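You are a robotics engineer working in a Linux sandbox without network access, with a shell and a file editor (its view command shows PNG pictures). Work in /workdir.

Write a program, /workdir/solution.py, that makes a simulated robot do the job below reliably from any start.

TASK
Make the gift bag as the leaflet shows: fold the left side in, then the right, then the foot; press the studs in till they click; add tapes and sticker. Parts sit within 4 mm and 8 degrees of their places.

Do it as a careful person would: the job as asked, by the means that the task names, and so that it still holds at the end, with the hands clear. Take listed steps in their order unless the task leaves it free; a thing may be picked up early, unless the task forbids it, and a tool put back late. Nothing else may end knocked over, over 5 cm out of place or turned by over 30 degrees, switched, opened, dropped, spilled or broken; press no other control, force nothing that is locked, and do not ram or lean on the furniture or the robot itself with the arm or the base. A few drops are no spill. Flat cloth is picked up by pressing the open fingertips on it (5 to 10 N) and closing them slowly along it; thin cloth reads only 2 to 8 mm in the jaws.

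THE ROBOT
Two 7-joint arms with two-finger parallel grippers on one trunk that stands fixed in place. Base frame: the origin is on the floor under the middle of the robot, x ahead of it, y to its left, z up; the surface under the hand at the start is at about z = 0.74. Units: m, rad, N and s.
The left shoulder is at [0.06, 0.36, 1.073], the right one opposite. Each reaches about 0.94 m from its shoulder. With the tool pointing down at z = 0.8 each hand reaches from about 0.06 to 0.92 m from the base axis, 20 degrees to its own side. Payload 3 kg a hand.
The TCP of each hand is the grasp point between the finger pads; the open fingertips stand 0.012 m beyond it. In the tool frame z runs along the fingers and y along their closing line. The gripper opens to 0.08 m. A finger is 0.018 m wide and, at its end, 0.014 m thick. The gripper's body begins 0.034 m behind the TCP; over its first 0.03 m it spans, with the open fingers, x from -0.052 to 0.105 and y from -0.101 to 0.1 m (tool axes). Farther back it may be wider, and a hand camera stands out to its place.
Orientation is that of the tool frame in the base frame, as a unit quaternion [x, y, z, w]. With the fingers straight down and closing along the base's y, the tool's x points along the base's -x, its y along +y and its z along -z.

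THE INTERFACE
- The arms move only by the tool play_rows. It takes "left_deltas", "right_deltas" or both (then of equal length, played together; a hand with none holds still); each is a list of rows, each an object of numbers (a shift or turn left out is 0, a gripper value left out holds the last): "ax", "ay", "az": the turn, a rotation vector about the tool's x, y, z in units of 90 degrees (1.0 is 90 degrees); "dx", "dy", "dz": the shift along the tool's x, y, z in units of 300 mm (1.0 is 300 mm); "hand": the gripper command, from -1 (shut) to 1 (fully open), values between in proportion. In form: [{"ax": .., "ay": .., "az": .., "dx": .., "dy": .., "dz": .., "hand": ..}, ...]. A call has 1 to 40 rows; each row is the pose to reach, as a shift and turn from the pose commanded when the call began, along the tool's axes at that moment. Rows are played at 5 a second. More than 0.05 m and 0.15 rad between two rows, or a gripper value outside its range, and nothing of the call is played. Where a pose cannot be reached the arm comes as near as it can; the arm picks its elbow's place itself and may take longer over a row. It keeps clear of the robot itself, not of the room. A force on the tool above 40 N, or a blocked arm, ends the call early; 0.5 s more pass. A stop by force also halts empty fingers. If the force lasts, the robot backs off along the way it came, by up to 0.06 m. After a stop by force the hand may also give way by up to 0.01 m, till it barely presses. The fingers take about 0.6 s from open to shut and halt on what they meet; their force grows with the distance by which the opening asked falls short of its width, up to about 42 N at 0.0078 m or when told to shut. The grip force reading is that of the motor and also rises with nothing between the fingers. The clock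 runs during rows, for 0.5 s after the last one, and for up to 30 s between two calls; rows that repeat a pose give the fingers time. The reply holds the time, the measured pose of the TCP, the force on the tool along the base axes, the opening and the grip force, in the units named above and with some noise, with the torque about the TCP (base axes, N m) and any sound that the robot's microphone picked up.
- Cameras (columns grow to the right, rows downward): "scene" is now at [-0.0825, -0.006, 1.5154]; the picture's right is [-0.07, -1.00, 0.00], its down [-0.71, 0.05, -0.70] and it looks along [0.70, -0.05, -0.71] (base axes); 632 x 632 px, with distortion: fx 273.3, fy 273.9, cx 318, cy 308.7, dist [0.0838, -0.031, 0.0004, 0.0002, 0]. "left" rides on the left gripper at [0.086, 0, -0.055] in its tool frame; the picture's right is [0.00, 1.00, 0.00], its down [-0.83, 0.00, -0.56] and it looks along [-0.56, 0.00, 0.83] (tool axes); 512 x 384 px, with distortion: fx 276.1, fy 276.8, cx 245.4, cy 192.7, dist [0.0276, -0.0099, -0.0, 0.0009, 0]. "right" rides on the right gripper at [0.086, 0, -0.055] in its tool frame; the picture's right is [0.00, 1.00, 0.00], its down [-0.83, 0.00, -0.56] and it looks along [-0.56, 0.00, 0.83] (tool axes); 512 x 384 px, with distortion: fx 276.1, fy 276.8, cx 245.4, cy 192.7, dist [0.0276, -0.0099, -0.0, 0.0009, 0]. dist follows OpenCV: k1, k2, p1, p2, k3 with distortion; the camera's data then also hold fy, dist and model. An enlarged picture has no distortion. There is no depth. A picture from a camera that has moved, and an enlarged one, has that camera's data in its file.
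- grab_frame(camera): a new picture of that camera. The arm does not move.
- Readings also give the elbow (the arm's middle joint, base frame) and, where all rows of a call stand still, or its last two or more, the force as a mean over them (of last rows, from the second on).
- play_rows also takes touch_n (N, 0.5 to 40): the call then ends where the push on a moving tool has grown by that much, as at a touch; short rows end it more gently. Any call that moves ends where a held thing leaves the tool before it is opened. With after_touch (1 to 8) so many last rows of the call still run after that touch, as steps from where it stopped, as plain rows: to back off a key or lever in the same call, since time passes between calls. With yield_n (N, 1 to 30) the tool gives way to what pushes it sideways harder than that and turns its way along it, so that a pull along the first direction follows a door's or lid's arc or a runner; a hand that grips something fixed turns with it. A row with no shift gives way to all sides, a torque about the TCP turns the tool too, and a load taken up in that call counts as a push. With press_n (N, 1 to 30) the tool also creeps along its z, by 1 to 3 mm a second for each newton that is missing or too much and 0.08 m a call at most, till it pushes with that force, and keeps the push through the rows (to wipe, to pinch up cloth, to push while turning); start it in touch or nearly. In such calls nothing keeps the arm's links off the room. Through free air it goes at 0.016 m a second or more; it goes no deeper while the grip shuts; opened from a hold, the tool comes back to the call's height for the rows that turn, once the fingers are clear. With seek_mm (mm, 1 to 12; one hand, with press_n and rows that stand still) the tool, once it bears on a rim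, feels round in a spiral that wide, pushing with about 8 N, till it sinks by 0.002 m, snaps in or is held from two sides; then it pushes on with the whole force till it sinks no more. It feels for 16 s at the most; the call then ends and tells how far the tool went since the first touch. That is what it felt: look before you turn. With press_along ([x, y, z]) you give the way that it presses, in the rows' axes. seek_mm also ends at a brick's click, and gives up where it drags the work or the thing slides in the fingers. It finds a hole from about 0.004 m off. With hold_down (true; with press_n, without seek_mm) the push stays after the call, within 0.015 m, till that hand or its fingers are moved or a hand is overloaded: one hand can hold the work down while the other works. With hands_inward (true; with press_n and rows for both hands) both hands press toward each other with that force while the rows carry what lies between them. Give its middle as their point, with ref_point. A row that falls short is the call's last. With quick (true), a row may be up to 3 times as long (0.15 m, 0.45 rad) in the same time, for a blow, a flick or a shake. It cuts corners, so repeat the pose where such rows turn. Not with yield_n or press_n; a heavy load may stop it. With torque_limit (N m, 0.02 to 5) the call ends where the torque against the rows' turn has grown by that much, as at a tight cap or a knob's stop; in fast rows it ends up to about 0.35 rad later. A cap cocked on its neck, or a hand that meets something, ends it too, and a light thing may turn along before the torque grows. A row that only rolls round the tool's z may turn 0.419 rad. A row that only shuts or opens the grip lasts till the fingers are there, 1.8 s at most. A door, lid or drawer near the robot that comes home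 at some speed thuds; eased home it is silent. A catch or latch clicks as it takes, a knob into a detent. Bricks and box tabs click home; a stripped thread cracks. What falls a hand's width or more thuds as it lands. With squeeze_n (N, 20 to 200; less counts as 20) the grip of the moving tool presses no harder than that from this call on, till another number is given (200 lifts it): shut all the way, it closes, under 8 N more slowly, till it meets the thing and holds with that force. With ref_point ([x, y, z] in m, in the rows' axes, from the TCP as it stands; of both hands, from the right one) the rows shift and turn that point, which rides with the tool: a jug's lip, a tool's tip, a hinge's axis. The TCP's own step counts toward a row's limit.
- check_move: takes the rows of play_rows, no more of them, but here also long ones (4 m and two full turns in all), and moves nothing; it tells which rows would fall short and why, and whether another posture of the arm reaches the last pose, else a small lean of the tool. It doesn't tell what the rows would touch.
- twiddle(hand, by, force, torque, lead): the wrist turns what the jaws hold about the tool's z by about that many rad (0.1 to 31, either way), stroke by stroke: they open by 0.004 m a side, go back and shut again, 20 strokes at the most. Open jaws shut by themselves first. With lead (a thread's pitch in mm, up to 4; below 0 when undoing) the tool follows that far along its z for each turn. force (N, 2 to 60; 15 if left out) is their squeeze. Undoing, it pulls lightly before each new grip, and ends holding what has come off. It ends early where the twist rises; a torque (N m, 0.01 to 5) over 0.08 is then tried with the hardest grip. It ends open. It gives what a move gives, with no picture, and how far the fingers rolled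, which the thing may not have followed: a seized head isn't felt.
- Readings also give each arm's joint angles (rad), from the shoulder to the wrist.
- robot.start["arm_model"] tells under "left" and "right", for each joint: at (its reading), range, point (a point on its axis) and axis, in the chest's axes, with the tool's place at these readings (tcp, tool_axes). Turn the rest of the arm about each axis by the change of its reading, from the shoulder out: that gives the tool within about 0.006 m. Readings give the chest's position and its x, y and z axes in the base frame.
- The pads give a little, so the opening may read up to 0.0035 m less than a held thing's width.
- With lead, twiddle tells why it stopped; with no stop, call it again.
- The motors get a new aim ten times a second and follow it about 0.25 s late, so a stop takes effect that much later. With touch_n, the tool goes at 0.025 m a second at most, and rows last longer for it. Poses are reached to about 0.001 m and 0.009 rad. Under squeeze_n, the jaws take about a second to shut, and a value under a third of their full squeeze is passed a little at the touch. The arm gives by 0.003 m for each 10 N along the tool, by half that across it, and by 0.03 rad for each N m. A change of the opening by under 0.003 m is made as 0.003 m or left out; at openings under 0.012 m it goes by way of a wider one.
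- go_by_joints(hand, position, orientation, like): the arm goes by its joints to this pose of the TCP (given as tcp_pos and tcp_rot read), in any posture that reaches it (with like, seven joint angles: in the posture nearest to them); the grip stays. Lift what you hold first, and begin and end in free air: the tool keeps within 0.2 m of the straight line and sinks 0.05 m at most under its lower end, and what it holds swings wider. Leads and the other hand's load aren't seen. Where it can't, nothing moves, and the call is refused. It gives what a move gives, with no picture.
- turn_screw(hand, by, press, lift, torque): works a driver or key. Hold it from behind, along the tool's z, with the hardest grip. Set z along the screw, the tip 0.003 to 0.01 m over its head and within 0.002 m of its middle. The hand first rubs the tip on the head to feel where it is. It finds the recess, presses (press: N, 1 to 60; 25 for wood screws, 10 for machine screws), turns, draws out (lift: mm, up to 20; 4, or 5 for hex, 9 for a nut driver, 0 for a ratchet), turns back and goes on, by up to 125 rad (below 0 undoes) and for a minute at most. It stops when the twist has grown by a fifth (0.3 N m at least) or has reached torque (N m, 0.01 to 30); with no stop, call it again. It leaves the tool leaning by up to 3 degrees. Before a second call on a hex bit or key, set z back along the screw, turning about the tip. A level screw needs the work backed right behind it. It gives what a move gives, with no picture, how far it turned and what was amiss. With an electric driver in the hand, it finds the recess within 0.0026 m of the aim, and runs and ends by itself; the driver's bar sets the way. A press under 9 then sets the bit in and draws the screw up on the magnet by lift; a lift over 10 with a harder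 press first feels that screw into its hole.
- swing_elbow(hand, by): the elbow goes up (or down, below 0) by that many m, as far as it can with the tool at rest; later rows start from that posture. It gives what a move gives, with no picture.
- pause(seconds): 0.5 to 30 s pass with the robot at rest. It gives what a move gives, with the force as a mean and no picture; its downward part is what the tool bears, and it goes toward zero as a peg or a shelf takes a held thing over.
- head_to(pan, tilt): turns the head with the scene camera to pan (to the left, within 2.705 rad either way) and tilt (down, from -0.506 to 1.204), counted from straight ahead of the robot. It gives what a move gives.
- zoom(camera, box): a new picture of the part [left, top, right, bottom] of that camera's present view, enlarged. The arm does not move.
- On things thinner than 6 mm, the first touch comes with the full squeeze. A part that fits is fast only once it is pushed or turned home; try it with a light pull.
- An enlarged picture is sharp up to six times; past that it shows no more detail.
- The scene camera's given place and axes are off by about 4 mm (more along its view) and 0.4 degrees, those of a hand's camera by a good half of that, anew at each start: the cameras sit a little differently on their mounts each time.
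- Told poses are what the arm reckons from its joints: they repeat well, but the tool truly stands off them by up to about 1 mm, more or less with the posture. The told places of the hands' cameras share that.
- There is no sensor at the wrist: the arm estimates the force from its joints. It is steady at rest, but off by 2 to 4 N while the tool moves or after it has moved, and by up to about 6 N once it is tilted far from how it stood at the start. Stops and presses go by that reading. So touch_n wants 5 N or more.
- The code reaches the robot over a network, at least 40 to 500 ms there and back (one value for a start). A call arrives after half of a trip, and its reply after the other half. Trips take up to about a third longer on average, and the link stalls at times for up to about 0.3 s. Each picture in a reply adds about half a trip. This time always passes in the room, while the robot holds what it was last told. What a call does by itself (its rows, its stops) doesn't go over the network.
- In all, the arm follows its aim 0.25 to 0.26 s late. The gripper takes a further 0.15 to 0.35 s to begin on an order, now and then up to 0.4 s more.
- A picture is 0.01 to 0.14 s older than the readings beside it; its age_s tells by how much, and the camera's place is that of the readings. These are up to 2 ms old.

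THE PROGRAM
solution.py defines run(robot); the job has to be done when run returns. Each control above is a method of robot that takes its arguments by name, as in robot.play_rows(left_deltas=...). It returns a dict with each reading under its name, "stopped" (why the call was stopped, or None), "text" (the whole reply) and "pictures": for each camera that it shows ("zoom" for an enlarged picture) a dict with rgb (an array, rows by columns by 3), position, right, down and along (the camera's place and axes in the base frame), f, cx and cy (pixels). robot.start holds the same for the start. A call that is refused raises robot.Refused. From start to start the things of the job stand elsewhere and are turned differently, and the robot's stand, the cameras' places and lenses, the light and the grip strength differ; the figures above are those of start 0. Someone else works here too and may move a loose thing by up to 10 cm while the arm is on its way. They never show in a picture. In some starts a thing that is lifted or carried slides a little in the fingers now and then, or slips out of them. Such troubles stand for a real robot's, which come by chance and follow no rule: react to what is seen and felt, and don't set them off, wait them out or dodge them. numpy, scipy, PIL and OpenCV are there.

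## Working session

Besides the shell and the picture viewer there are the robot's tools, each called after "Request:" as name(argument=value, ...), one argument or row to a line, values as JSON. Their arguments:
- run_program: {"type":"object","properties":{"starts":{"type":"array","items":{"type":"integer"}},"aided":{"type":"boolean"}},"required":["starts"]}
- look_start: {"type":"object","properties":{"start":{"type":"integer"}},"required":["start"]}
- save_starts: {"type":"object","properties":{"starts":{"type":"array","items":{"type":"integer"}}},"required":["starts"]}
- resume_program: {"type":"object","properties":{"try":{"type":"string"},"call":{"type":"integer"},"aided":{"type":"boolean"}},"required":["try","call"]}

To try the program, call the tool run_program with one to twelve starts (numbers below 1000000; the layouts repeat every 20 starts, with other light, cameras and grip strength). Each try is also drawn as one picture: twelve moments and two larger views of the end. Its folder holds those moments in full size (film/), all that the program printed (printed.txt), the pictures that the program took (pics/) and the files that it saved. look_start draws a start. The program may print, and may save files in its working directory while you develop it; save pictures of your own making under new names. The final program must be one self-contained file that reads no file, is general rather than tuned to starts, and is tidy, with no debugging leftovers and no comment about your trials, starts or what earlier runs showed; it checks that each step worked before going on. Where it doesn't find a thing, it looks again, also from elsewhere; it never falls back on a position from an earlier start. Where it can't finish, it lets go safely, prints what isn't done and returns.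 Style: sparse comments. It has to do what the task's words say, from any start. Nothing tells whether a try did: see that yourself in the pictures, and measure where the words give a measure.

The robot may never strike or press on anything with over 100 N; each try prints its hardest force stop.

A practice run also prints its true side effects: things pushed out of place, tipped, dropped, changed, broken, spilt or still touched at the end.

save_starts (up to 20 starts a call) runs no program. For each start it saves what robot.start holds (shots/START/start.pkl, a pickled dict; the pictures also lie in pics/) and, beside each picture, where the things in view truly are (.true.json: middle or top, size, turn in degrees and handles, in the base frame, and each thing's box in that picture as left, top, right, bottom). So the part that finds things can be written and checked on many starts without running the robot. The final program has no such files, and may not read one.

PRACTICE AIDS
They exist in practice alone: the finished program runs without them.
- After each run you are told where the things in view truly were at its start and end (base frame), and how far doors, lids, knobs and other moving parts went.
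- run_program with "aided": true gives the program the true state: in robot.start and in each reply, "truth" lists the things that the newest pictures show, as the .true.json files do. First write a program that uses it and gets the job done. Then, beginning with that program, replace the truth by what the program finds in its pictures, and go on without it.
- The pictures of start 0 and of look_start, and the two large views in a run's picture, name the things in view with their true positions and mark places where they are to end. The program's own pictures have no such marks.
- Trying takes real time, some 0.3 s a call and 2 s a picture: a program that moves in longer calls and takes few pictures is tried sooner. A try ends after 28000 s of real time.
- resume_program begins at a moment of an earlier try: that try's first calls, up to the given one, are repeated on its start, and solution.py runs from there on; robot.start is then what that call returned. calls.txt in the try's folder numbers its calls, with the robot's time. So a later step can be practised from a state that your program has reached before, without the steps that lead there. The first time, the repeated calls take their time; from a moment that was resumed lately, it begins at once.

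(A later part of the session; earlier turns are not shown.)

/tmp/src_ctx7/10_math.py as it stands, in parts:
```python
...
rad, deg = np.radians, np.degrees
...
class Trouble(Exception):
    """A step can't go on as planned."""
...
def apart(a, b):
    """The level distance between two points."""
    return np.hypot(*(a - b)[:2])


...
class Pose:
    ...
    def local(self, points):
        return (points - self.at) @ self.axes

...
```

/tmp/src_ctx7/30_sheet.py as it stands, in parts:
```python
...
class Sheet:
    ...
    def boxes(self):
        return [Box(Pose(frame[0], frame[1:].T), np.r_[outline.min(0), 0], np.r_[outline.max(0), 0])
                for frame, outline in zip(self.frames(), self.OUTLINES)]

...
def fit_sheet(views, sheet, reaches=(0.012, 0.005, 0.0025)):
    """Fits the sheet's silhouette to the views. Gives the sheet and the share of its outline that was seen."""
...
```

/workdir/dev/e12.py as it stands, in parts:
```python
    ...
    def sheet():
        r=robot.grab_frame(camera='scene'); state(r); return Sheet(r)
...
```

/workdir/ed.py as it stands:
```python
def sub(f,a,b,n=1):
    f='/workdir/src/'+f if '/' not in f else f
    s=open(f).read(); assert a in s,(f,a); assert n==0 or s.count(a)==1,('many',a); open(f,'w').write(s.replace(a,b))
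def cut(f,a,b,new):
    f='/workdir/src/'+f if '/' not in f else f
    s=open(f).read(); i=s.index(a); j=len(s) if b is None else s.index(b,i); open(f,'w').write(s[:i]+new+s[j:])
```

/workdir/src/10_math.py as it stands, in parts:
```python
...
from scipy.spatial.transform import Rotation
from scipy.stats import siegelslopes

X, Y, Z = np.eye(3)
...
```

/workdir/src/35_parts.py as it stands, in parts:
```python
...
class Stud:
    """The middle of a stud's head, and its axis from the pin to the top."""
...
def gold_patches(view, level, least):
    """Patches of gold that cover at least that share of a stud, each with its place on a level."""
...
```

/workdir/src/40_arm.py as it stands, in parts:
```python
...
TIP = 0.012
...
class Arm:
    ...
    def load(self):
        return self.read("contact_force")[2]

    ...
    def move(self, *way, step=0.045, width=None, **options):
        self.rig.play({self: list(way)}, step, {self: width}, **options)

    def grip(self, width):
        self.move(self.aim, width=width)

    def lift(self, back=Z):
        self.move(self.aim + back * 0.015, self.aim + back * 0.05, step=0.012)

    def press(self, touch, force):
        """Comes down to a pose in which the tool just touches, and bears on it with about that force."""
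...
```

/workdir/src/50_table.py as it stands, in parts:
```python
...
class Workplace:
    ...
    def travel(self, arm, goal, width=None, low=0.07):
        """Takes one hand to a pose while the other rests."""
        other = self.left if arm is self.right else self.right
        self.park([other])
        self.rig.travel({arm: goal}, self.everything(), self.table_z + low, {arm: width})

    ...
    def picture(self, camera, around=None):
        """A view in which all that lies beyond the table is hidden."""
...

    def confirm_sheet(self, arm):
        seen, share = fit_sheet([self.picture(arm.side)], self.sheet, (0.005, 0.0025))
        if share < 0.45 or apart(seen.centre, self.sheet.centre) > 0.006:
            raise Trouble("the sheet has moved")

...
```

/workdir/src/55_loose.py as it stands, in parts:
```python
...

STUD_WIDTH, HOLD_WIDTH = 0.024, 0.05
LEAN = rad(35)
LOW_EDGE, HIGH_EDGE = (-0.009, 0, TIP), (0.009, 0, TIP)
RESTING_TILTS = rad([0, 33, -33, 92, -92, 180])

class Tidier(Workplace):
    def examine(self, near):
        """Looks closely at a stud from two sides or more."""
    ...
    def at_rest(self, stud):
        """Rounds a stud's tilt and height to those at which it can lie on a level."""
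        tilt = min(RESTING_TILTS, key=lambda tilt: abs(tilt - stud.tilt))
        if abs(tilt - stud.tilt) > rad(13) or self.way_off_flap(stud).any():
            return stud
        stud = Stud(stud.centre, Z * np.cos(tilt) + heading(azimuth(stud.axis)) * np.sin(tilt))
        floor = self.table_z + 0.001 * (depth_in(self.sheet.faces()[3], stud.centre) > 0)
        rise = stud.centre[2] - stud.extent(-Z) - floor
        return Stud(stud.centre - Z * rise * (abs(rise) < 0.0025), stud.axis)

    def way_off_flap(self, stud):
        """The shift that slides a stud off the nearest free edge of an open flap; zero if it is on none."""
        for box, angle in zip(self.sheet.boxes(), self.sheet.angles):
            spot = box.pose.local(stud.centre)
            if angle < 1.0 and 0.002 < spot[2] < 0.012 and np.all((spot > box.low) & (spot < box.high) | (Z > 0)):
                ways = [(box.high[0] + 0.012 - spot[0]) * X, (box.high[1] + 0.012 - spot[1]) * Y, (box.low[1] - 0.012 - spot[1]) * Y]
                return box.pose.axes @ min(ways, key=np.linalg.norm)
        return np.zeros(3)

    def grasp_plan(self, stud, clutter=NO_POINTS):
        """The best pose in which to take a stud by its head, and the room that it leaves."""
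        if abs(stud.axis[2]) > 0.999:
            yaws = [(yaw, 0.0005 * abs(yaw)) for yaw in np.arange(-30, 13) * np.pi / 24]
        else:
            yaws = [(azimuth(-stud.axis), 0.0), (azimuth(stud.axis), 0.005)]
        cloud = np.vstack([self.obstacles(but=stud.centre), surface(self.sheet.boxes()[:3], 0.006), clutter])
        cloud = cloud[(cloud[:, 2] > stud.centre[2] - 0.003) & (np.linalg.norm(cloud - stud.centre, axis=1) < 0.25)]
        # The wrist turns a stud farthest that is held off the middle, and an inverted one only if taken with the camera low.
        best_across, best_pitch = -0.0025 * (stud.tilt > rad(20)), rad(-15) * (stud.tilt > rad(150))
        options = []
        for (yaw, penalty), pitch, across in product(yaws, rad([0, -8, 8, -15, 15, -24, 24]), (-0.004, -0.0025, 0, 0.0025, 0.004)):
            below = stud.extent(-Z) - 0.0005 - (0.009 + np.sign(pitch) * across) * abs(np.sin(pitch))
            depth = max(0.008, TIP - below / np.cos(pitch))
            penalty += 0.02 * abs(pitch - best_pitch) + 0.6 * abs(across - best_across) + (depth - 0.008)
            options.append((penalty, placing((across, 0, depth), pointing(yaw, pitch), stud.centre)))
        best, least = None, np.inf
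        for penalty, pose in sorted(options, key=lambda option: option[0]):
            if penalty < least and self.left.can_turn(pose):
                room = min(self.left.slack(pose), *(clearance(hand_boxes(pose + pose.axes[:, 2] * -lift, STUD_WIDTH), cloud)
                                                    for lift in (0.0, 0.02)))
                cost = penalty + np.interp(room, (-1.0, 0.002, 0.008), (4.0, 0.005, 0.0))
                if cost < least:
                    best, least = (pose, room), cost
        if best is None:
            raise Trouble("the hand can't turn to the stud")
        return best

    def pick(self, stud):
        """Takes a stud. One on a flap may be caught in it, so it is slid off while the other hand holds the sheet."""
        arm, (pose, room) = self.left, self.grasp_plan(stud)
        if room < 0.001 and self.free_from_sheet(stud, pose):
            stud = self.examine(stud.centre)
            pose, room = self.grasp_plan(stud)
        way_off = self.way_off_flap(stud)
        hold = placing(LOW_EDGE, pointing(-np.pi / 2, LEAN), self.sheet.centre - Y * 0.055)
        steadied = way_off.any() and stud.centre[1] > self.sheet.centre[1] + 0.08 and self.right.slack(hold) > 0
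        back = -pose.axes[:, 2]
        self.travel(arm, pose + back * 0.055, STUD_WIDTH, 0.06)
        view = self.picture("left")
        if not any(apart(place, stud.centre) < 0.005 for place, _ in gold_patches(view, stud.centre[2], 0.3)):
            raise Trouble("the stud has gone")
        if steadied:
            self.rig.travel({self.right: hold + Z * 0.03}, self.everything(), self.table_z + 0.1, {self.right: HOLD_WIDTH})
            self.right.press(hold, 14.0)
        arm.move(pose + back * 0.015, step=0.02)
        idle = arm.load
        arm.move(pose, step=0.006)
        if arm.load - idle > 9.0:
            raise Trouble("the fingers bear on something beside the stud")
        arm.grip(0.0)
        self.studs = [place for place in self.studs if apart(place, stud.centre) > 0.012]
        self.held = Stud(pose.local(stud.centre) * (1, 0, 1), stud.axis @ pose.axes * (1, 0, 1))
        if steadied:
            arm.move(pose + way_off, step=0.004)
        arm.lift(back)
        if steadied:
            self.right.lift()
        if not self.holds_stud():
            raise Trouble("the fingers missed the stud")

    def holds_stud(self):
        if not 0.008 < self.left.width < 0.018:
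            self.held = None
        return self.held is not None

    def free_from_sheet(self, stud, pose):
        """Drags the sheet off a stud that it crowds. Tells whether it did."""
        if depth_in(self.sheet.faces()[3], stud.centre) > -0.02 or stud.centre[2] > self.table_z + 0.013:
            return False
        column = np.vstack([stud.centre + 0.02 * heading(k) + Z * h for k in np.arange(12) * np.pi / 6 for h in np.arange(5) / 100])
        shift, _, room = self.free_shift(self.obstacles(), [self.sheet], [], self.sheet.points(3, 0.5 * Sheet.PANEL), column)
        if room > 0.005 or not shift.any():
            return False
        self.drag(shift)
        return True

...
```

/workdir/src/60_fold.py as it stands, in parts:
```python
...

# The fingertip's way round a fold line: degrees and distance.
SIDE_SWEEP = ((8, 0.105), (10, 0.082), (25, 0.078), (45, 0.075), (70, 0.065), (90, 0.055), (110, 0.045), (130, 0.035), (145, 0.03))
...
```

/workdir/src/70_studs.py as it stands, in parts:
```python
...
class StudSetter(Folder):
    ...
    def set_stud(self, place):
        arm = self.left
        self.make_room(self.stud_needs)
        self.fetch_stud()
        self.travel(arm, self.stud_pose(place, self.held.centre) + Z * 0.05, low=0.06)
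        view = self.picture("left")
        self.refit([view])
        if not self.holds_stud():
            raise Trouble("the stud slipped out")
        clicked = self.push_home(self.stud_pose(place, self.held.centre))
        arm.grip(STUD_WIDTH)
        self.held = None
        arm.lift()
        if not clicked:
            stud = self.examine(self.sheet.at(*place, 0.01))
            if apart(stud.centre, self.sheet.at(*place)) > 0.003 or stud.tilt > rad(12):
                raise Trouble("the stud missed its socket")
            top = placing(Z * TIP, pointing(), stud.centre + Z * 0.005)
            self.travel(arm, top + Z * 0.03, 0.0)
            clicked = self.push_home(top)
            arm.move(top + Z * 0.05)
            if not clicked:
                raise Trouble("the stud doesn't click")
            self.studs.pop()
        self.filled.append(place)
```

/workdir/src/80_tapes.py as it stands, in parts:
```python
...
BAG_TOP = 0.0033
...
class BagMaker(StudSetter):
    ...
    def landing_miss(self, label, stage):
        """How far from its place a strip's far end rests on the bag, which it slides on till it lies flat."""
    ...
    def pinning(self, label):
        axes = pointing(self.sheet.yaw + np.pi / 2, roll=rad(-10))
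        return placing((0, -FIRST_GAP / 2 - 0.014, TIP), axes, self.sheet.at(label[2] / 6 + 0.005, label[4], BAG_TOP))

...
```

```bash
cd /workdir && cat src/80_tapes.py; cat dev/hooks.py; cat dev/stat.py; cat build.sh sm.sh st.sh lg.sh; cat ed.py; cat resume.py
```

```text
# ---------------------------------------------------------------- the tapes and the sticker

PINCH = (0, 0, 0.015)
# While a strip is laid, its pinched joint goes round its far end: degrees of the strip and of the hand's roll.
LAY_SWEEP = ((64, 28), (55, 24), (46, 12), (32, 8), (21, 10), (11, 12))
BAG_TOP = 0.0033
PEEL_WIDTH, FIRST_GAP = 0.06, 0.02


class BagMaker(StudSetter):
    def label_on_rack(self, label):
        if "tape holder" not in self.fixtures:
            raise Trouble("the tape holder isn't to be seen")
        rack = self.fixtures["tape holder"].pose
        score, pose = find_label(self.overview, label, rack.world((-0.02, 0, RACK_TOP)), azimuth(rack.axes[:, 0]), 0.08, 0.001)
        if score < 0.15:
            raise Trouble(f"no {label[0]} is on the holder")
        return pose

    @staticmethod
    def pinching(label, pose, angle, width):
        """The pose in which the lower pad bears a strip's free end, bent up till it makes that angle with the fingers."""
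        tab, axes = label[2] / 3, pointing(azimuth(pose.axes[:, 1]), roll=rad(30))
        shut = placing(PINCH, axes, pose.world((-tab / 2, 0, 0)))
        return shut + axes @ (0, tab * np.sin(rad(angle)) - width / 2, tab * (1 - np.cos(rad(angle))))

    def lay_poses(self, label):
        _, _, length, _, v = label
        radius = 2 * length / 3 - 0.0004
        return [placing(PINCH, pointing(self.sheet.yaw + np.pi / 2, roll=rad(roll)),
                        self.sheet.at(length / 2 - radius * np.cos(rad(angle)), v, BAG_TOP + radius * np.sin(rad(angle))))
                for angle, roll in LAY_SWEEP]

    def label_needs(self, label):
        sheet, poses = self.sheet, self.lay_poses(label)
        supports = np.array([sheet.at(u, v) for u in (-0.05, 0.07) for v in (min(label[4], 0.0) - 0.035, 0.09)])
        needs = [[sheet], [(self.right, poses[k], 0.04) for k in (0, 3, 5)] + [(self.right, self.pinning(label), 0.052)], supports]
        if self.right not in self.carrying:
            needs.append(surface(hand_boxes(self.pinching(label, self.label_on_rack(label), 45, PEEL_WIDTH), PEEL_WIDTH), 0.02))
        return needs

    def peel(self, label):
        """Pinches the free end of a strip and peels it off the holder."""
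        self.survey()
        self.make_room(lambda: self.label_needs(label))
        arm, pose = self.right, self.label_on_rack(label)
        yaw = azimuth(pose.axes[:, 1])
        for view in self.looks(arm, pose.at, 0.2, (yaw, yaw - 1.2), width=PEEL_WIDTH):
            score, pose = find_label(view, label, pose.at, yaw - np.pi / 2, 0.02, 0.0004)
            if score > 0.2:
                break
        else:
            raise Trouble(f"the {label[0]} isn't where it was")
        under = self.pinching(label, pose, 45, PEEL_WIDTH) + Z * -0.0124
        outside = under + pose.axes[:, 0] * -0.005
        self.travel(arm, outside + outside.axes[:, 2] * -0.035, PEEL_WIDTH, 0.12)
        arm.move(outside, step=0.012)
        arm.move(under, *[self.pinching(label, pose, angle, PEEL_WIDTH) for angle in (45, 36, 28, 20)], step=0.0025)
        widths = np.linspace(PEEL_WIDTH, 2 * label[2] / 3 * np.sin(rad(20)), 15)
        arm.move(*[self.pinching(label, pose, 20, width) for width in widths], width=widths)
        arm.move(self.pinching(label, pose, 0, 0.0), width=0.0)
        if arm.width > 0.004:
            arm.grip(PEEL_WIDTH)
            arm.move(under, outside, outside + outside.axes[:, 2] * -0.035, step=0.005)
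            raise Trouble(f"the {label[0]} is wedged between the fingers")
        arm.move(*[arm.aim + pose.axes @ (ahead, 0, rise) for ahead, rise in ((0, 0.008), (0.005, 0.02), (0.01, 0.06))], step=0.005)
        if find_label(self.picture("right"), label, pose.at, azimuth(pose.axes[:, 0]), 0.008, 0.0005)[0] > 0.4:
            raise Trouble(f"the {label[0]} stayed on the holder")
        self.carrying[arm] = label

    def landing_miss(self, label, stage):
        """How far from its place a strip's far end rests on the bag, which it slides on till it lies flat."""
        _, _, length, width, v = label
        sheet, miss = self.sheet, np.zeros(3)
        corner = sheet.at(length / 2, v - width / 2 - 0.0013, BAG_TOP)
        view = self.picture("right", square(corner, 0.04))
        end, side = (sheet.v, 0.85 * width, sheet.u), (Z * np.tan(rad(LAY_SWEEP[stage][0] - 10)) - sheet.u, 0.2 * length, -sheet.v)
        for along, extent, out in (end, side, end, side):
            runs = np.linspace(0.002, extent, 11)
            points = corner + miss + along * runs[:, None]
            pixels, normals = view.normals(points, points + 0.001 * along, points - 0.005 * out)
            found, good = view.edges(view.strip, pixels, normals, 0.008 * view.scale(corner))
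            if good.sum() > 4:
                offsets = (view.meet(view.rays(found), points[:, 2:]) - points) @ out
                miss += out * siegelslopes(offsets[good], runs[good])[1]
        return miss

    def lay(self, label):
        """Sets the hanging end down and lays the rest of the strip after it."""
        arm = self.right
        if arm not in self.carrying:
            return
        self.make_room(lambda: self.label_needs(label))
        self.refit(list(self.looks(arm, self.sheet.at(0, -0.01), 0.26, [0.0])))
        poses = self.lay_poses(label)
        self.travel(arm, poses[0] + Z * 0.02, low=0.11)
        self.confirm_sheet(arm)
        arm.move(*poses[:3], step=0.004)
        # Most of a miss at the steep stage comes from the strip having crept out of the jaws.
        shift = poses[2].axes[:, 2] * -0.9 * np.clip(self.landing_miss(label, 2) @ self.sheet.u, -0.002, 0.008)
        arm.move(poses[2] + shift, poses[3] + shift, step=0.003)
        for _ in range(3):
            miss = self.landing_miss(label, 3)
            shift -= miss
            if np.linalg.norm(miss) < 0.001:
                break
            arm.move(poses[3] + shift, step=0.003)
        arm.move(*[pose + shift for pose in poses[3:]], step=0.003)
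        del self.carrying[arm]
        self.let_go(label)

    def pinning(self, label):
        axes = pointing(self.sheet.yaw + np.pi / 2, roll=rad(-10))
        return placing((0, -FIRST_GAP / 2 - 0.014, TIP), axes, self.sheet.at(label[2] / 6 + 0.005, label[4], BAG_TOP))

    def let_go(self, label):
        """Opens the jaws clear of the bag. Then one finger holds the far end down while the other leaves the glue."""
        arm = self.right
        arm.grip(FIRST_GAP)
        arm.press(self.pinning(label), 7.0)
        arm.move(arm.aim, arm.aim + arm.aim.axes[:, 1] * 0.018, step=0.002, width=np.linspace(FIRST_GAP + 0.004, FIRST_GAP + 0.036, 9))
        arm.move(arm.aim + Z * 0.05, step=0.004)

    def label_error(self, label):
        """A strip's pose on the bag and how far it is from its place (m, rad), or None if it isn't there."""
        for view in self.looks(self.right, self.sheet.at(0, label[4] / 2), 0.26, (0.0, 1.2), width=WIDE):
            sheet, share = find_sheet(view, [self.sheet], 0.06, 0.24)
            place = sheet.at(0, label[4], 0.003)
            score, pose = find_label(view, label, place, sheet.yaw, 0.025, 0.0005)
            if share > 0.45 and score > 0.2:
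                self.sheet = sheet
                return pose, apart(pose.at, place), abs(wrap(azimuth(pose.axes[:, 0]) - sheet.yaw))
        return None

    def smooth(self, label):
        """Checks where a strip lies and presses it down all along."""
        arm, found = self.right, self.label_error(label)
        if found is None:
            raise Trouble(f"the {label[0]} isn't on the bag")
        pose, offset, twist = found
        spots = [placing(Z * TIP, pointing(azimuth(pose.axes[:, 1])), pose.world((part * label[2] / 3, 0, 0))) for part in (1, 0, -1)]
        self.travel(arm, spots[0] + Z * 0.03, 0.0)
        arm.move(*[spot + Z * height for spot in spots for height in (0.008, -0.004, -0.004, -0.004, 0.008)], step=0.004)
        arm.move(arm.aim + Z * 0.05)
        if offset > 0.004 or twist > rad(8):
            self.flaws.append(f"the {label[0]} lies {1000 * offset:.0f} mm and {deg(twist):.0f} degrees off")

    def finish_flap(self, flap):
        for _ in range(3):
            if self.is_folded(flap):
                return
            if flap == LEFT_FLAP and self.sheet.angles[flap] < 1.0:
                self.square_up()
            self.fold(flap)
        if not self.is_folded(flap):
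            raise Trouble("the flap springs back")

    def recover(self):
        """Lets go safely and gets both hands clear."""
        for arm in self.rig.arms:
            if arm.aim.at[2] < self.table_z + 0.08:
                arm.lift()
        if self.holds_stud():
            self.set_aside(righting=False)
        self.park(self.rig.arms)

    def attempt(self, name, step, *arguments):
        """Tries a step some times, with a fresh look after each setback. Tells whether it was done."""
        for setbacks in range(6):
            try:
                if setbacks:
                    self.recover()
                    self.survey()
                step(*arguments)
                return True
            except Trouble as trouble:
                print(f"{name}: {trouble}")
        return False

    def steps(self):
        yield "finding the sheet", self.calibrate
        for flap, name in enumerate(FLAP_NAMES):
            yield f"folding the {name}", self.finish_flap, flap
        for k, place in enumerate(STUD_PLACES):
            yield f"setting stud {k + 1}", self.set_stud, place
        for label, (verb, step) in product(LABELS, (("taking", self.peel), ("laying", self.lay), ("smoothing", self.smooth))):
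            yield f"{verb} the {label[0]}", step, label

    def make(self):
        """Does the steps in their order. Gives what isn't done."""
        steps = list(self.steps())
        while steps and self.attempt(*steps[0]):
            steps.pop(0)
        self.attempt("getting clear", self.recover)
        return self.flaws + [step[0] for step in steps]


def run(robot):
    undone = BagMaker(robot).make()
    print("Not done: " + "; ".join(undone) if undone else "The gift bag is made.")


# ---- dev hooks
np.set_printoptions(precision=1,suppress=True,linewidth=200)
import time as _time
LOG=open('log.txt','w')
def log(*a): print(*a,file=LOG,flush=True)
_call=Rig.call
def call(self,name,**k):
    r=_call(self,name,**k); self.n=getattr(self,'n',0)+1
    if name in('grab_frame','zoom') and 'truth' in r:
        self.truth=r['truth']
    if 'clock' in r: self.clock=r['clock']
    odd=[l for l in r['text'].splitlines() if l.startswith('heard') or 'short' in l or 'someone' in l.lower()]
    if odd or r.get('stopped'): log('   !',self.n,odd,r.get('stopped'))
    return r
Rig.call=call
def T(job,name): return [t for t in getattr(job.rig,'truth',[]) if t['name']==name]
def sheet_err(job):
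    t=T(job,'printed sheet'); s=job.sheet
    if not t or s is None: return ''
    an=[(T(job,'printed sheet %s flap'%n) or [{}])[0].get('now') for n in('left','right','foot')]
    return 'S(%.3f %.3f %.0f) err %s %.1f ang %s true %s'%(*s.centre[:2],deg(s.yaw),(s.centre-t[0]['centre']-Z*0.001)*1e3,deg(wrap(s.yaw-rad(t[0]['yaw']))),deg(s.angles).round(),[re.sub(r'[^0-9.]','',str(a))[:5] for a in an])
import re
def hook(cls,name,after=None,before=None):
    f=getattr(cls,name)
    def g(self,*a,**k):
        rig=getattr(self,'rig',self)
        if before: log('%4d %5.0f >%s'%(getattr(rig,'n',0),getattr(rig,'clock',0),name),before(self,*a))
        r=f(self,*a,**k)
        if after: log('%4d %5.0f  %s'%(rig.n,getattr(rig,'clock',0),name),after(self,r,*a))
        return r
    setattr(cls,name,g)
def stud_err(job,r,*a):
    t=T(job,'gold press stud'); o='at %s tilt %.0f az %.0f'%(r.centre*1e3,deg(r.tilt),deg(azimuth(r.axis)))
    if t:
        t=min(t,key=lambda t:apart(np.array(t['centre']),r.centre)); o+=' err %s true tilt %s'%((r.centre-0.002*r.axis-t['centre'])*1e3,t['tilt'])
    return o
def lab_err(job,r,label):
    o='' if r is None else 'seen %s %.1f'%(job.sheet.local(r[0].at)[:2]*1e3,deg(r[2]))
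    t=T(job,'printed sheet')
    if t:
        s=job.sheet.moved(np.array(t[0]['centre']),rad(t[0]['yaw']))
        o+=' true '+str([(s.local(np.array(q['centre']))*1e3,round(q['yaw']-t[0]['yaw'],1)) for q in T(job,'white tape strip')+T(job,'purple sticker') if apart(np.array(q['centre']),s.at(0,label[4]))<0.03])
    return o
hook(Workplace,'survey',lambda j,r:sheet_err(j)+' studs %s fix %d'%([(p[:2]*1e3).round().astype(int).tolist() for p in j.studs],len(j.fixtures)))
hook(Workplace,'calibrate',lambda j,r:sheet_err(j)+' mounts %s'%{k:(v*1e3).round(2).tolist() for k,v in j.rig.mounts.items()})
hook(Workplace,'refit',lambda j,r,*a:sheet_err(j))
hook(Workplace,'free_shift',lambda j,r,*a:'%s cost %.3f room %.3f'%(r[0]*1e3,r[1],r[2]))
hook(Workplace,'drag',before=lambda j,s:s*1e3)
hook(Arm,'press',lambda a,r,t,f:'%s want %.0f load %.1f depth %.1f sunk %.1f'%(a.side,f,a.load,(t.at-a.aim.at)[2]*1e3,(t.at-a.pose.at)[2]*1e3))
hook(Folder,'fold',before=lambda j,f:f)
hook(Tidier,'examine',stud_err)
hook(Tidier,'grasp_plan',lambda j,r,s,*a:'yaw %.0f pitch %.0f at %s room %.4f'%(deg(j.left.yaw(r[0])),deg(np.arcsin(r[0].axes[2,0])),r[0].local(s.centre)*1e3,r[1]))
hook(Tidier,'pick',lambda j,r,s:'w %.4f'%j.left.width)
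hook(Tidier,'set_aside',lambda j,r,*a:'%s pitch %.0f'%(r*1e3,deg(np.arcsin(j.left.aim.axes[2,0]))))
hook(StudSetter,'push_home',lambda j,r,t:r)
hook(BagMaker,'peel',lambda j,r,l:'w %.4f'%j.right.width)
hook(BagMaker,'label_error',lab_err)
def dump(j,n):
    if j.sheet is not None:
        L=lambda a:np.asarray(a).tolist()
        st=dict(step=n,call=j.rig.n,mounts={k:L(v) for k,v in j.rig.mounts.items()},tints={k:L(v) for k,v in j.rig.tints.items()},sheet=L(j.sheet.state),table=L(j.table),table_z=float(j.table_z),
            filled=j.filled,studs=[L(s) for s in j.studs],fixtures={k:(L(b.pose.at),L(b.pose.axes),L(b.low),L(b.high)) for k,b in j.fixtures.items()},carrying={a.side:l for a,l in j.carrying.items() if isinstance(l,tuple)},gaze=j.rig.gaze,aims=[(L(a.aim.at),L(a.aim.axes)) for a in j.rig.arms])
        print(repr(st),file=open('states.txt','a'))
    return n
hook(BagMaker,'attempt',before=lambda j,n,*a:dump(j,n))
hook(BagMaker,'recover',before=lambda j:'')
hook(BagMaker,'landing_miss',lambda j,r,l,s:'%d %s %s'%(s,j.sheet.local(j.sheet.centre+r)[:2]*1e3,one(j,l,'') if 'one' in globals() else ''))
def lab_true(job,label,tag):
    job.rig.picture('right'); t=T(job,'printed sheet')
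    if t:
        s=job.sheet.moved(np.array(t[0]['centre']),rad(t[0]['yaw']))
        log('      ',tag,'bag',job.sheet.local(s.centre)*1e3,[(s.local(np.array(q['centre']))*1e3-(0,label[4]*1e3,0),q.get('tilt')) for q in T(job,'white tape strip')+T(job,'purple sticker') if apart(np.array(q['centre']),s.at(0,label[4]))<0.03])
_mv0=Arm.move
def mv0(self,*a,**k):
    if isinstance(k.get('width'),np.ndarray) and k.get('step')==0.002: lab_true(JOB[0],JOB[1],'pressed')
    if k.get('step')==0.004 and len(a)==1 and self.side=='right' and abs((a[0].at-self.aim.at)[2]-0.05)<1e-6:
        lab_true(JOB[0],JOB[1],'open %.1fN'%self.load)
    return _mv0(self,*a,**k)
Arm.move=mv0
JOB=[0,0]
def setjob(j,l): JOB[:]=j,l; return ''
hook(BagMaker,'lay',before=setjob)
def allt(j,tag):
    j.rig.picture('right'); t=T(j,'printed sheet')[0]
    s=j.sheet.moved(np.array(t['centre']),rad(t['yaw']))
    log(tag,t['centre'],t['yaw'],sorted([((s.local(np.array(q['centre']))*1e3).round(0).tolist(),q['yaw']-t['yaw'],q['tilt']) for q in T(j,'white tape strip')+T(j,'purple sticker') if apart(np.array(q['centre']),s.centre)<0.12],key=lambda x:x[0][1]))
def look(j,tag):
    j.refit(list(j.looks(j.right,j.sheet.at(0,0),0.26,[0.0]))); allt(j,tag)
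def one(j,label,tag):
    j.rig.picture('right'); t=T(j,'printed sheet')
    if not t: return log('  ',tag,'no sheet')
    t=t[0]; s=j.sheet.moved(np.array(t['centre']),rad(t['yaw']))
    q=min(T(j,'white tape strip')+T(j,'purple sticker'),key=lambda q:apart(np.array(q['centre']),s.at(0,label[4])))
    return '%s bag%s %s %d/%d | '%(tag,j.sheet.local(s.centre)*1e3//1,(s.local(np.array(q['centre']))*1e3-(0,label[4]*1e3,0)).round(),q['yaw']-t['yaw'],q['tilt'])
OUT=[]
def lab_true(j,l,tag): OUT.append(one(j,l,tag[:4]))
_g=Arm.grip
def g(a,w):
    if a.side=='right' and w==FIRST_GAP: OUT.append(one(JOB[0],JOB[1],'p5'))
    _g(a,w)
    if a.side=='right' and w==FIRST_GAP: OUT.append(one(JOB[0],JOB[1],'gap'))
Arm.grip=g
_lg=BagMaker.let_go
def lg(s,l):
    _lg(s,l); OUT.append(one(s,l,'up')); log('ST',*OUT); OUT.clear()
BagMaker.let_go=lg
#!/bin/sh
# build.sh [extra dev files]: no argument = final program
cd /workdir; cat src/*.py "$@" > solution.py; python3 -c "import ast;ast.parse(open('solution.py').read())"; wc -l solution.py
#!/bin/sh
# sm.sh TRY: short summary of each start of a try
for d in /workdir/runs/$1*; do echo "== $(basename $d)"; cat $d/printed.txt | tail -${2:-8}; grep -E "!.*(force|short|block|left|thud)|label_err|recover" $d/log.txt | sed -E 's/array//g; s/ +/ /g' | cut -c1-150; done
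#!/bin/sh
# st.sh TRY: release traces
for d in /workdir/runs/$1*; do echo "== $(basename $d)"; grep -E "^ST|press right want (7|9|1[012]) " $d/log.txt | sed -E 's/ +/ /g; s/\. / /g; s/\.\]/]/g; s/\[ /[/g; s/ -?[0-9]\] \[/][/g; s/bag//g; s/^ [0-9]+ [0-9]+ press right want [0-9]+//' | paste - - | cut -c1-${2:-230}; done
#!/bin/sh
# lg.sh TRY [pattern to drop]: compact log
grep -v -E "${2:-press |refit}" /workdir/runs/$1*/log.txt | sed -E "s/ true \['', '', ''\]//; s/ +/ /g; s/ fix 3//" | cut -c1-${3:-190}
def sub(f,a,b,n=1):
    f='/workdir/src/'+f if '/' not in f else f
    s=open(f).read(); assert a in s,(f,a); assert n==0 or s.count(a)==1,('many',a); open(f,'w').write(s.replace(a,b))
def cut(f,a,b,new):
    f='/workdir/src/'+f if '/' not in f else f
    s=open(f).read(); i=s.index(a); j=len(s) if b is None else s.index(b,i); open(f,'w').write(s[:i]+new+s[j:])
# resume.py TRY 'step name' [extra files]: builds a dev solution that goes on from that step; prints the call to resume at
import sys,glob,os
d=glob.glob('/workdir/runs/%s*'%sys.argv[1])[0]
st=[s for s in map(eval,open(d+'/states.txt')) if sys.argv[2] in s['step']][0]
open('/tmp/res.py','w').write(open('/workdir/dev/pre.py').read()+'''
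ST=%r
def restore(robot):
    j=BagMaker(fresh(robot)); A=np.array
    j.rig.mounts={k:A(v) for k,v in ST['mounts'].items()}; j.rig.tints={k:A(v) for k,v in ST['tints'].items()}; j.rig.gaze=ST['gaze']; j.rig.n=ST['call']+3
    j.sheet=Sheet(ST['sheet']); j.table=A(ST['table']); j.table_z=ST['table_z']; j.filled=ST['filled']; j.studs=[A(s) for s in ST['studs']]
    j.fixtures={k:Box(Pose(a,b),A(c),A(d)) for k,(a,b,c,d) in ST['fixtures'].items()}; j.carrying={getattr(j,k):v for k,v in ST['carrying'].items()}
    for a,p in zip(j.rig.arms,ST['aims']): a.aim=Pose(*p)
    S=list(j.steps()); S=S[[s[0] for s in S].index(ST['step']):]; j.steps=lambda:S
    return j
def run(robot): print(restore(robot).make())
'''%st)
os.system('/workdir/build.sh dev/hooks.py /tmp/res.py '+' '.join(sys.argv[3:])); print(os.path.basename(d),st['call'])
```

```bash
cd /workdir; ls runs/082_start68/pics | sed -n '1,200p' | tr '\n' ' '; sed -n '355,375p' runs/082_start68/calls.txt | cut -c1-150
```

```text
000_left.json 000_left.png 000_right.json 000_right.png 000_scene.json 000_scene.png 003_scene.json 003_scene.png 004_zoom.json 004_zoom.png 005_zoom.json 005_zoom.png 006_zoom.json 006_zoom.png 009_left.json 009_left.png 011_left.json 011_left.png 014_left.json 014_left.png 018_right.json 018_right.png 020_right.json 020_right.png 023_right.json 023_right.png 026_zoom.json 026_zoom.png 027_zoom.json 027_zoom.png 030_left.json 030_left.png 044_zoom.json 044_zoom.png 045_zoom.json 045_zoom.png 053_zoom.json 053_zoom.png 055_zoom.json 055_zoom.png 058_right.json 058_right.png 070_zoom.json 070_zoom.png 071_zoom.json 071_zoom.png 079_zoom.json 079_zoom.png 080_zoom.json 080_zoom.png 083_right.json 083_right.png 096_zoom.json 096_zoom.png 097_zoom.json 097_zoom.png 106_zoom.json 106_zoom.png 107_zoom.json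 107_zoom.png 110_right.json 110_right.png 121_zoom.json 121_zoom.png 122_zoom.json 122_zoom.png 130_zoom.json 130_zoom.png 131_zoom.json 131_zoom.png 133_left.json 133_left.png 144_zoom.json 144_zoom.png 145_zoom.json 145_zoom.png 153_zoom.json 153_zoom.png 154_zoom.json 154_zoom.png 157_right.json 157_right.png 168_zoom.json 168_zoom.png 169_zoom.json 169_zoom.png 172_right.json 172_right.png 173_left.json 173_left.png 180_left.json 180_left.png 198_zoom.json 198_zoom.png 199_zoom.json 199_zoom.png 200_zoom.json 200_zoom.png 201_zoom.json 201_zoom.png 203_right.json 203_right.png 215_zoom.json 215_zoom.png 216_zoom.json 216_zoom.png 219_left.json 219_left.png 220_right.json 220_right.png 228_right.json 228_right.png 245_zoom.json 245_zoom.png 246_zoom.json 246_zoom.png 247_zoom.json 247_zoom.png 248_zoom.json 248_zoom.png 251_right.json 251_right.png 252_left.json 252_left.png 260_left.json 260_left.png 276_zoom.json 276_zoom.png 277_zoom.json 277_zoom.png 279_left.json 279_left.png 282_left.json 282_left.png 284_zoom.json 284_zoom.png 286_zoom.json 286_zoom.png 288_left.json 288_left.png 294_left.json 294_left.png 305_zoom.json 305_zoom.png 307_zoom.json 307_zoom.png 309_left.json 309_left.png 315_left.json 315_left.png 327_zoom.json 327_zoom.png 329_zoom.json 329_zoom.png 331_left.json 331_left.png 338_left.json 338_left.png 349_zoom.json 349_zoom.png 351_right.json 351_right.png 359_right.json 359_right.png 361_right.json 361_right.png 363_right.json 363_right.png 365_zoom.json 365_zoom.png 366_right.json 366_right.png 368_zoom.json 368_zoom.png 369_right.json 369_right.png 371_zoom.json 371_zoom.png 372_right.json 372_right.png 374_right.json 374_right.png 376_right.json 376_right.png 380_right.json 380_right.png 383_right.json 383_right.png 385_right.json 385_right.png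 387_right.json 387_right.png 392_zoom.json 392_zoom.png 395_left.json 395_left.png 406_zoom.json 406_zoom.png 408_right.json 408_right.png 355 574.0 s play_rows
356 574.7 s play_rows
357 575.5 s play_rows
358 577.7 s play_rows
359 579.3 s play_rows
360 583.1 s play_rows
361 583.3 s zoom
362 588.9 s play_rows
363 589.0 s grab_frame
364 590.9 s play_rows
365 592.9 s play_rows
366 596.0 s play_rows
367 599.6 s play_rows
368 600.9 s play_rows
369 604.3 s play_rows
370 604.5 s grab_frame
371 607.4 s play_rows
372 607.5 s zoom
373 609.3 s zoom
374 614.3 s play_rows
375 614.4 s grab_frame
```

```bash
cd /workdir && ls runs/082_start68/pics | grep png | tail -45 | tr '\n' ' '; echo; grep -n -A14 "taking the second" runs/082_start68/log.txt | cut -c1-220
```

```text
376_right.png 380_right.png 383_right.png 385_right.png 387_right.png 392_zoom.png 395_left.png 406_zoom.png 408_right.png 416_right.png 418_zoom.png 419_zoom.png 421_right.png 428_right.png 431_right.png 433_right.png 435_zoom.png 436_right.png 438_zoom.png 439_right.png 441_zoom.png 442_right.png 444_right.png 446_right.png 452_right.png 454_right.png 456_right.png 458_right.png 465_zoom.png 468_right.png 475_right.png 477_right.png 479_right.png 482_zoom.png 483_right.png 485_zoom.png 486_right.png 488_zoom.png 489_right.png 491_right.png 493_right.png 498_right.png 500_right.png 502_right.png 504_right.png 
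130: 346   557 >attempt taking the second tape
131- 348   561  survey S(0.692 0.023 -91) err [2.3 0.2 0.8] 0.7 ang [180. 180. 166.] true ['', '', ''] studs [] fix 3
132- 348   561  free_shift [-60. -60.  -0.] cost 0.085 room -0.061
133- 348   561 >drag [-60. -60.  -0.]
134- 350   568  refit S(0.691 0.023 -91) err [ 1.  -0.3  0.8] 0.5 ang [180. 180. 166.] true ['179.6', '179.7', '179.6']
135- 357   576  press left want 15 load 15.1 depth 9.8 sunk 2.2
136- 361   583  survey S(0.626 -0.042 -92) err [0.6 0.3 0.8] 0.3 ang [180. 180. 166.] true ['', '', ''] studs [] fix 3
137- 361   583  free_shift [0. 0. 0.] cost 0.000 room 0.030
138- 370   604 >recover 
139- 372   607  survey S(0.626 -0.042 -92) err [1.  0.4 0.8] 0.4 ang [180. 180. 166.] true ['', '', ''] studs [] fix 3
140- 373   607  survey S(0.626 -0.042 -92) err [0.9 0.4 0.8] 0.4 ang [180. 180. 166.] true ['', '', ''] studs [] fix 3
141- 373   607  free_shift [0. 0. 0.] cost 0.000 room 0.030
142- 382   629  peel w 0.0000
143- 382   629 >attempt laying the second tape
144- 382   629 >lay 
```

```bash
cd /workdir && cat mont.py | head -20; d=runs/082_start68/pics; python3 mont.py /tmp/m.png 2 512 $d/408_right.png $d/416_right.png $d/421_right.png $d/428_right.png; python3 - <<'E'
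import json
for n in (408,416,421,428):
    try:
        t=json.load(open(f'/workdir/runs/082_start68/pics/{n}_right.true.json'))
        print(n,[(q['name'][:6],q['centre'],q['yaw'],q.get('tilt')) for q in (t if isinstance(t,list) else t['things']) if 'tape' in q['name'] or 'stick' in q['name']])
    except Exception as e: print(e)
E
```

```text
import sys,cv2,numpy as np
def mont(files,out,cols=2,w=None):
    ims=[cv2.imread(f) if isinstance(f,str) else f for f in files]
    if w: ims=[cv2.resize(i,(w,int(i.shape[0]*w/i.shape[1])),interpolation=cv2.INTER_AREA if w<i.shape[1] else cv2.INTER_CUBIC) for i in ims]
    H=max(i.shape[0] for i in ims);W=max(i.shape[1] for i in ims)
    rows=(len(ims)+cols-1)//cols
    o=np.zeros((rows*H,cols*W,3),np.uint8)
    for k,i in enumerate(ims):
        o[k//cols*H:k//cols*H+i.shape[0],k%cols*W:k%cols*W+i.shape[1]]=i
    cv2.imwrite(out,o)
if __name__=='__main__':
    mont(sys.argv[4:],sys.argv[1],int(sys.argv[2]),int(sys.argv[3]) or None)
[Errno 2] No such file or directory: '/workdir/runs/082_start68/pics/408_right.true.json'
[Errno 2] No such file or directory: '/workdir/runs/082_start68/pics/416_right.true.json'
[Errno 2] No such file or directory: '/workdir/runs/082_start68/pics/421_right.true.json'
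[Errno 2] No such file or directory: '/workdir/runs/082_start68/pics/428_right.true.json'
```

View /tmp/m.png

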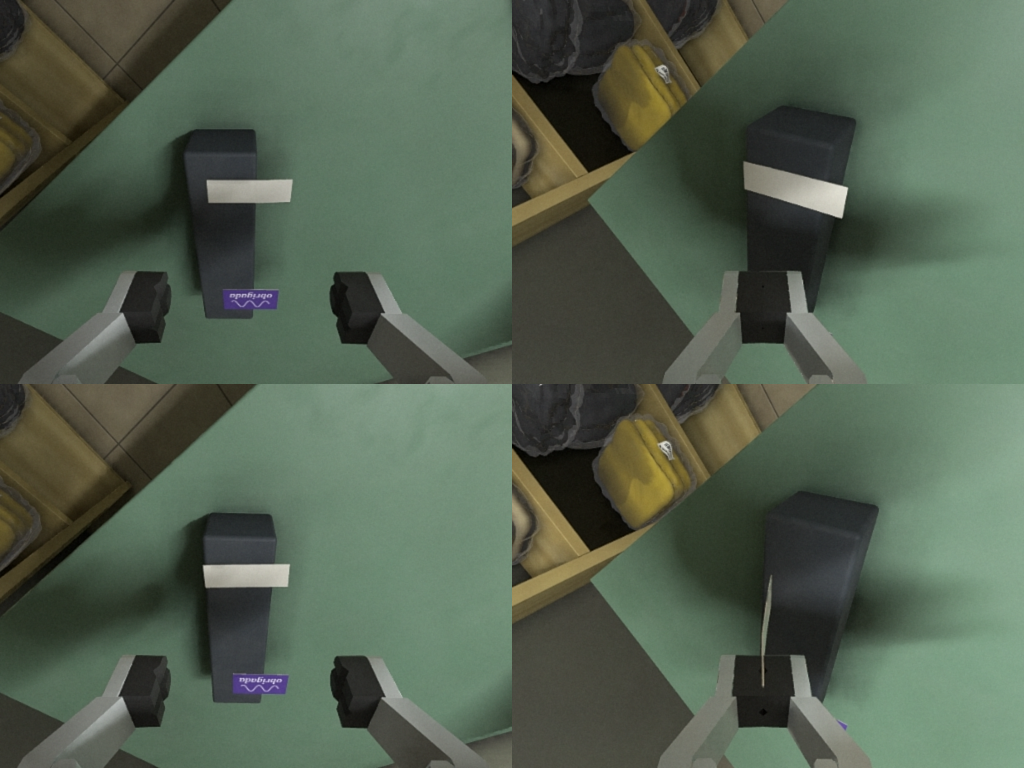

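```bash
cd /workdir && cat > /tmp/e.py <<'E'
from ed import *
f='55_loose.py'
sub(f,'''STUD_WIDTH, HOLD_WIDTH = 0.024, 0.05
LEAN = rad(35)
LOW_EDGE, HIGH_EDGE = (-0.009, 0, TIP), (0.009, 0, TIP)
''','''STUD_WIDTH = 0.024
''')
sub(f,"self.way_off_flap(stud).any():","self.on_flap(stud):")
cut(f,"    def way_off_flap","    def grasp_plan",'''    def on_flap(self, stud):
        spots = [(box, box.pose.local(stud.centre)) for box, angle in zip(self.sheet.boxes(), self.sheet.angles) if angle < 1.0]
        return any(np.all((spot > box.low + 0.002 * Z) & (spot < box.high + 0.012 * Z)) for box, spot in spots)

''')
cut(f,"    def pick(self","    def holds_stud",'''    def pick(self, stud):
        arm, (pose, room) = self.left, self.grasp_plan(stud)
        if room < 0.001 and self.free_from_sheet(stud, pose):
            stud = self.examine(stud.centre)
            pose, room = self.grasp_plan(stud)
        back = -pose.axes[:, 2]
        self.travel(arm, pose + back * 0.055, STUD_WIDTH, 0.06)
        view = self.picture("left")
        if not any(apart(place, stud.centre) < 0.005 for place, _ in gold_patches(view, stud.centre[2], 0.3)):
            raise Trouble("the stud has gone")
        arm.move(pose + back * 0.015, step=0.02)
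        idle = arm.load
        arm.move(pose, step=0.006)
        if arm.load - idle > 9.0:
            raise Trouble("the fingers bear on something beside the stud")
        arm.grip(0.0)
        self.studs = [place for place in self.studs if apart(place, stud.centre) > 0.012]
        self.held = Stud(pose.local(stud.centre) * (1, 0, 1), stud.axis @ pose.axes * (1, 0, 1))
        arm.lift(back)
        if not self.holds_stud():
            raise Trouble("the fingers missed the stud")
        if self.on_flap(stud) and not self.sheet_in_place(arm):
            arm.move(pose, step=0.006)
            self.release_stud()
            raise Trouble("the stud is caught in the flap")

    def release_stud(self):
        self.left.grip(STUD_WIDTH)
        self.held = None
        self.left.lift()

''')
sub(f,'''        arm.grip(STUD_WIDTH)
        self.held = None
        arm.lift()
        self.studs.append''','''        self.release_stud()
        self.studs.append''')
sub('70_studs.py','''        arm.grip(STUD_WIDTH)
        self.held = None
        arm.lift()
''','''        self.release_stud()
''')
sub(f,"self.free_from_sheet(stud, pose)","self.free_from_sheet(stud)")
sub(f,"def free_from_sheet(self, stud, pose)","def free_from_sheet(self, stud)")
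sub('50_table.py','''    def confirm_sheet(self, arm):
        seen, share = fit_sheet([self.picture(arm.side)], self.sheet, (0.005, 0.0025))
        if share < 0.45 or apart(seen.centre, self.sheet.centre) > 0.006:
            raise''','''    def sheet_in_place(self, arm):
        seen, share = fit_sheet([self.picture(arm.side)], self.sheet, (0.005, 0.0025))
        return share > 0.45 and apart(seen.centre, self.sheet.centre) < 0.006

    def confirm_sheet(self, arm):
        if not self.sheet_in_place(arm):
            raise''')
sub('60_fold.py','''# The fingertip's way round''','''HOLD_WIDTH, LEAN = 0.05, rad(35)
LOW_EDGE, HIGH_EDGE = (-0.009, 0, TIP), (0.009, 0, TIP)
# The fingertip's way round''')
f='80_tapes.py'
sub(f,"(32, 8), (21, 10), (11, 12))","(32, 8), (21, 4), (12, 0), (7, -5))")
sub(f,"radius * np.cos(rad(angle)), v, BAG_TOP","radius * np.cos(rad(angle)), v - 0.0008, BAG_TOP")
sub(f,"for k in (0, 3, 5)]","for k in (0, 3, -1)]")
sub(f,"miss += out * siegelslopes(offsets[good], runs[good])[1]","miss += out * np.median(offsets[good])")
sub(f,'''        for _ in range(3):
            miss = self.landing_miss(label, 3)
            shift -= miss
''','''        for sideways in (0.35, 0.0, 0.0):
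            miss = self.landing_miss(label, 3)
            miss -= (1 - sideways) * (miss @ self.sheet.v) * self.sheet.v
            shift -= miss
''')
sub(f,"roll=rad(-10))","roll=rad(-13))")
sub(f,"label[2] / 6 + 0.005","label[2] / 6 + 0.009")
sub(f,"arm.press(self.pinning(label), 7.0)","arm.press(self.pinning(label), 10.0)")
sub('10_math.py',"from scipy.stats import siegelslopes\n","")
E
./py.sh /tmp/e.py && ./build.sh dev/hooks.py dev/stat.py
```

```text
1721 solution.py
```

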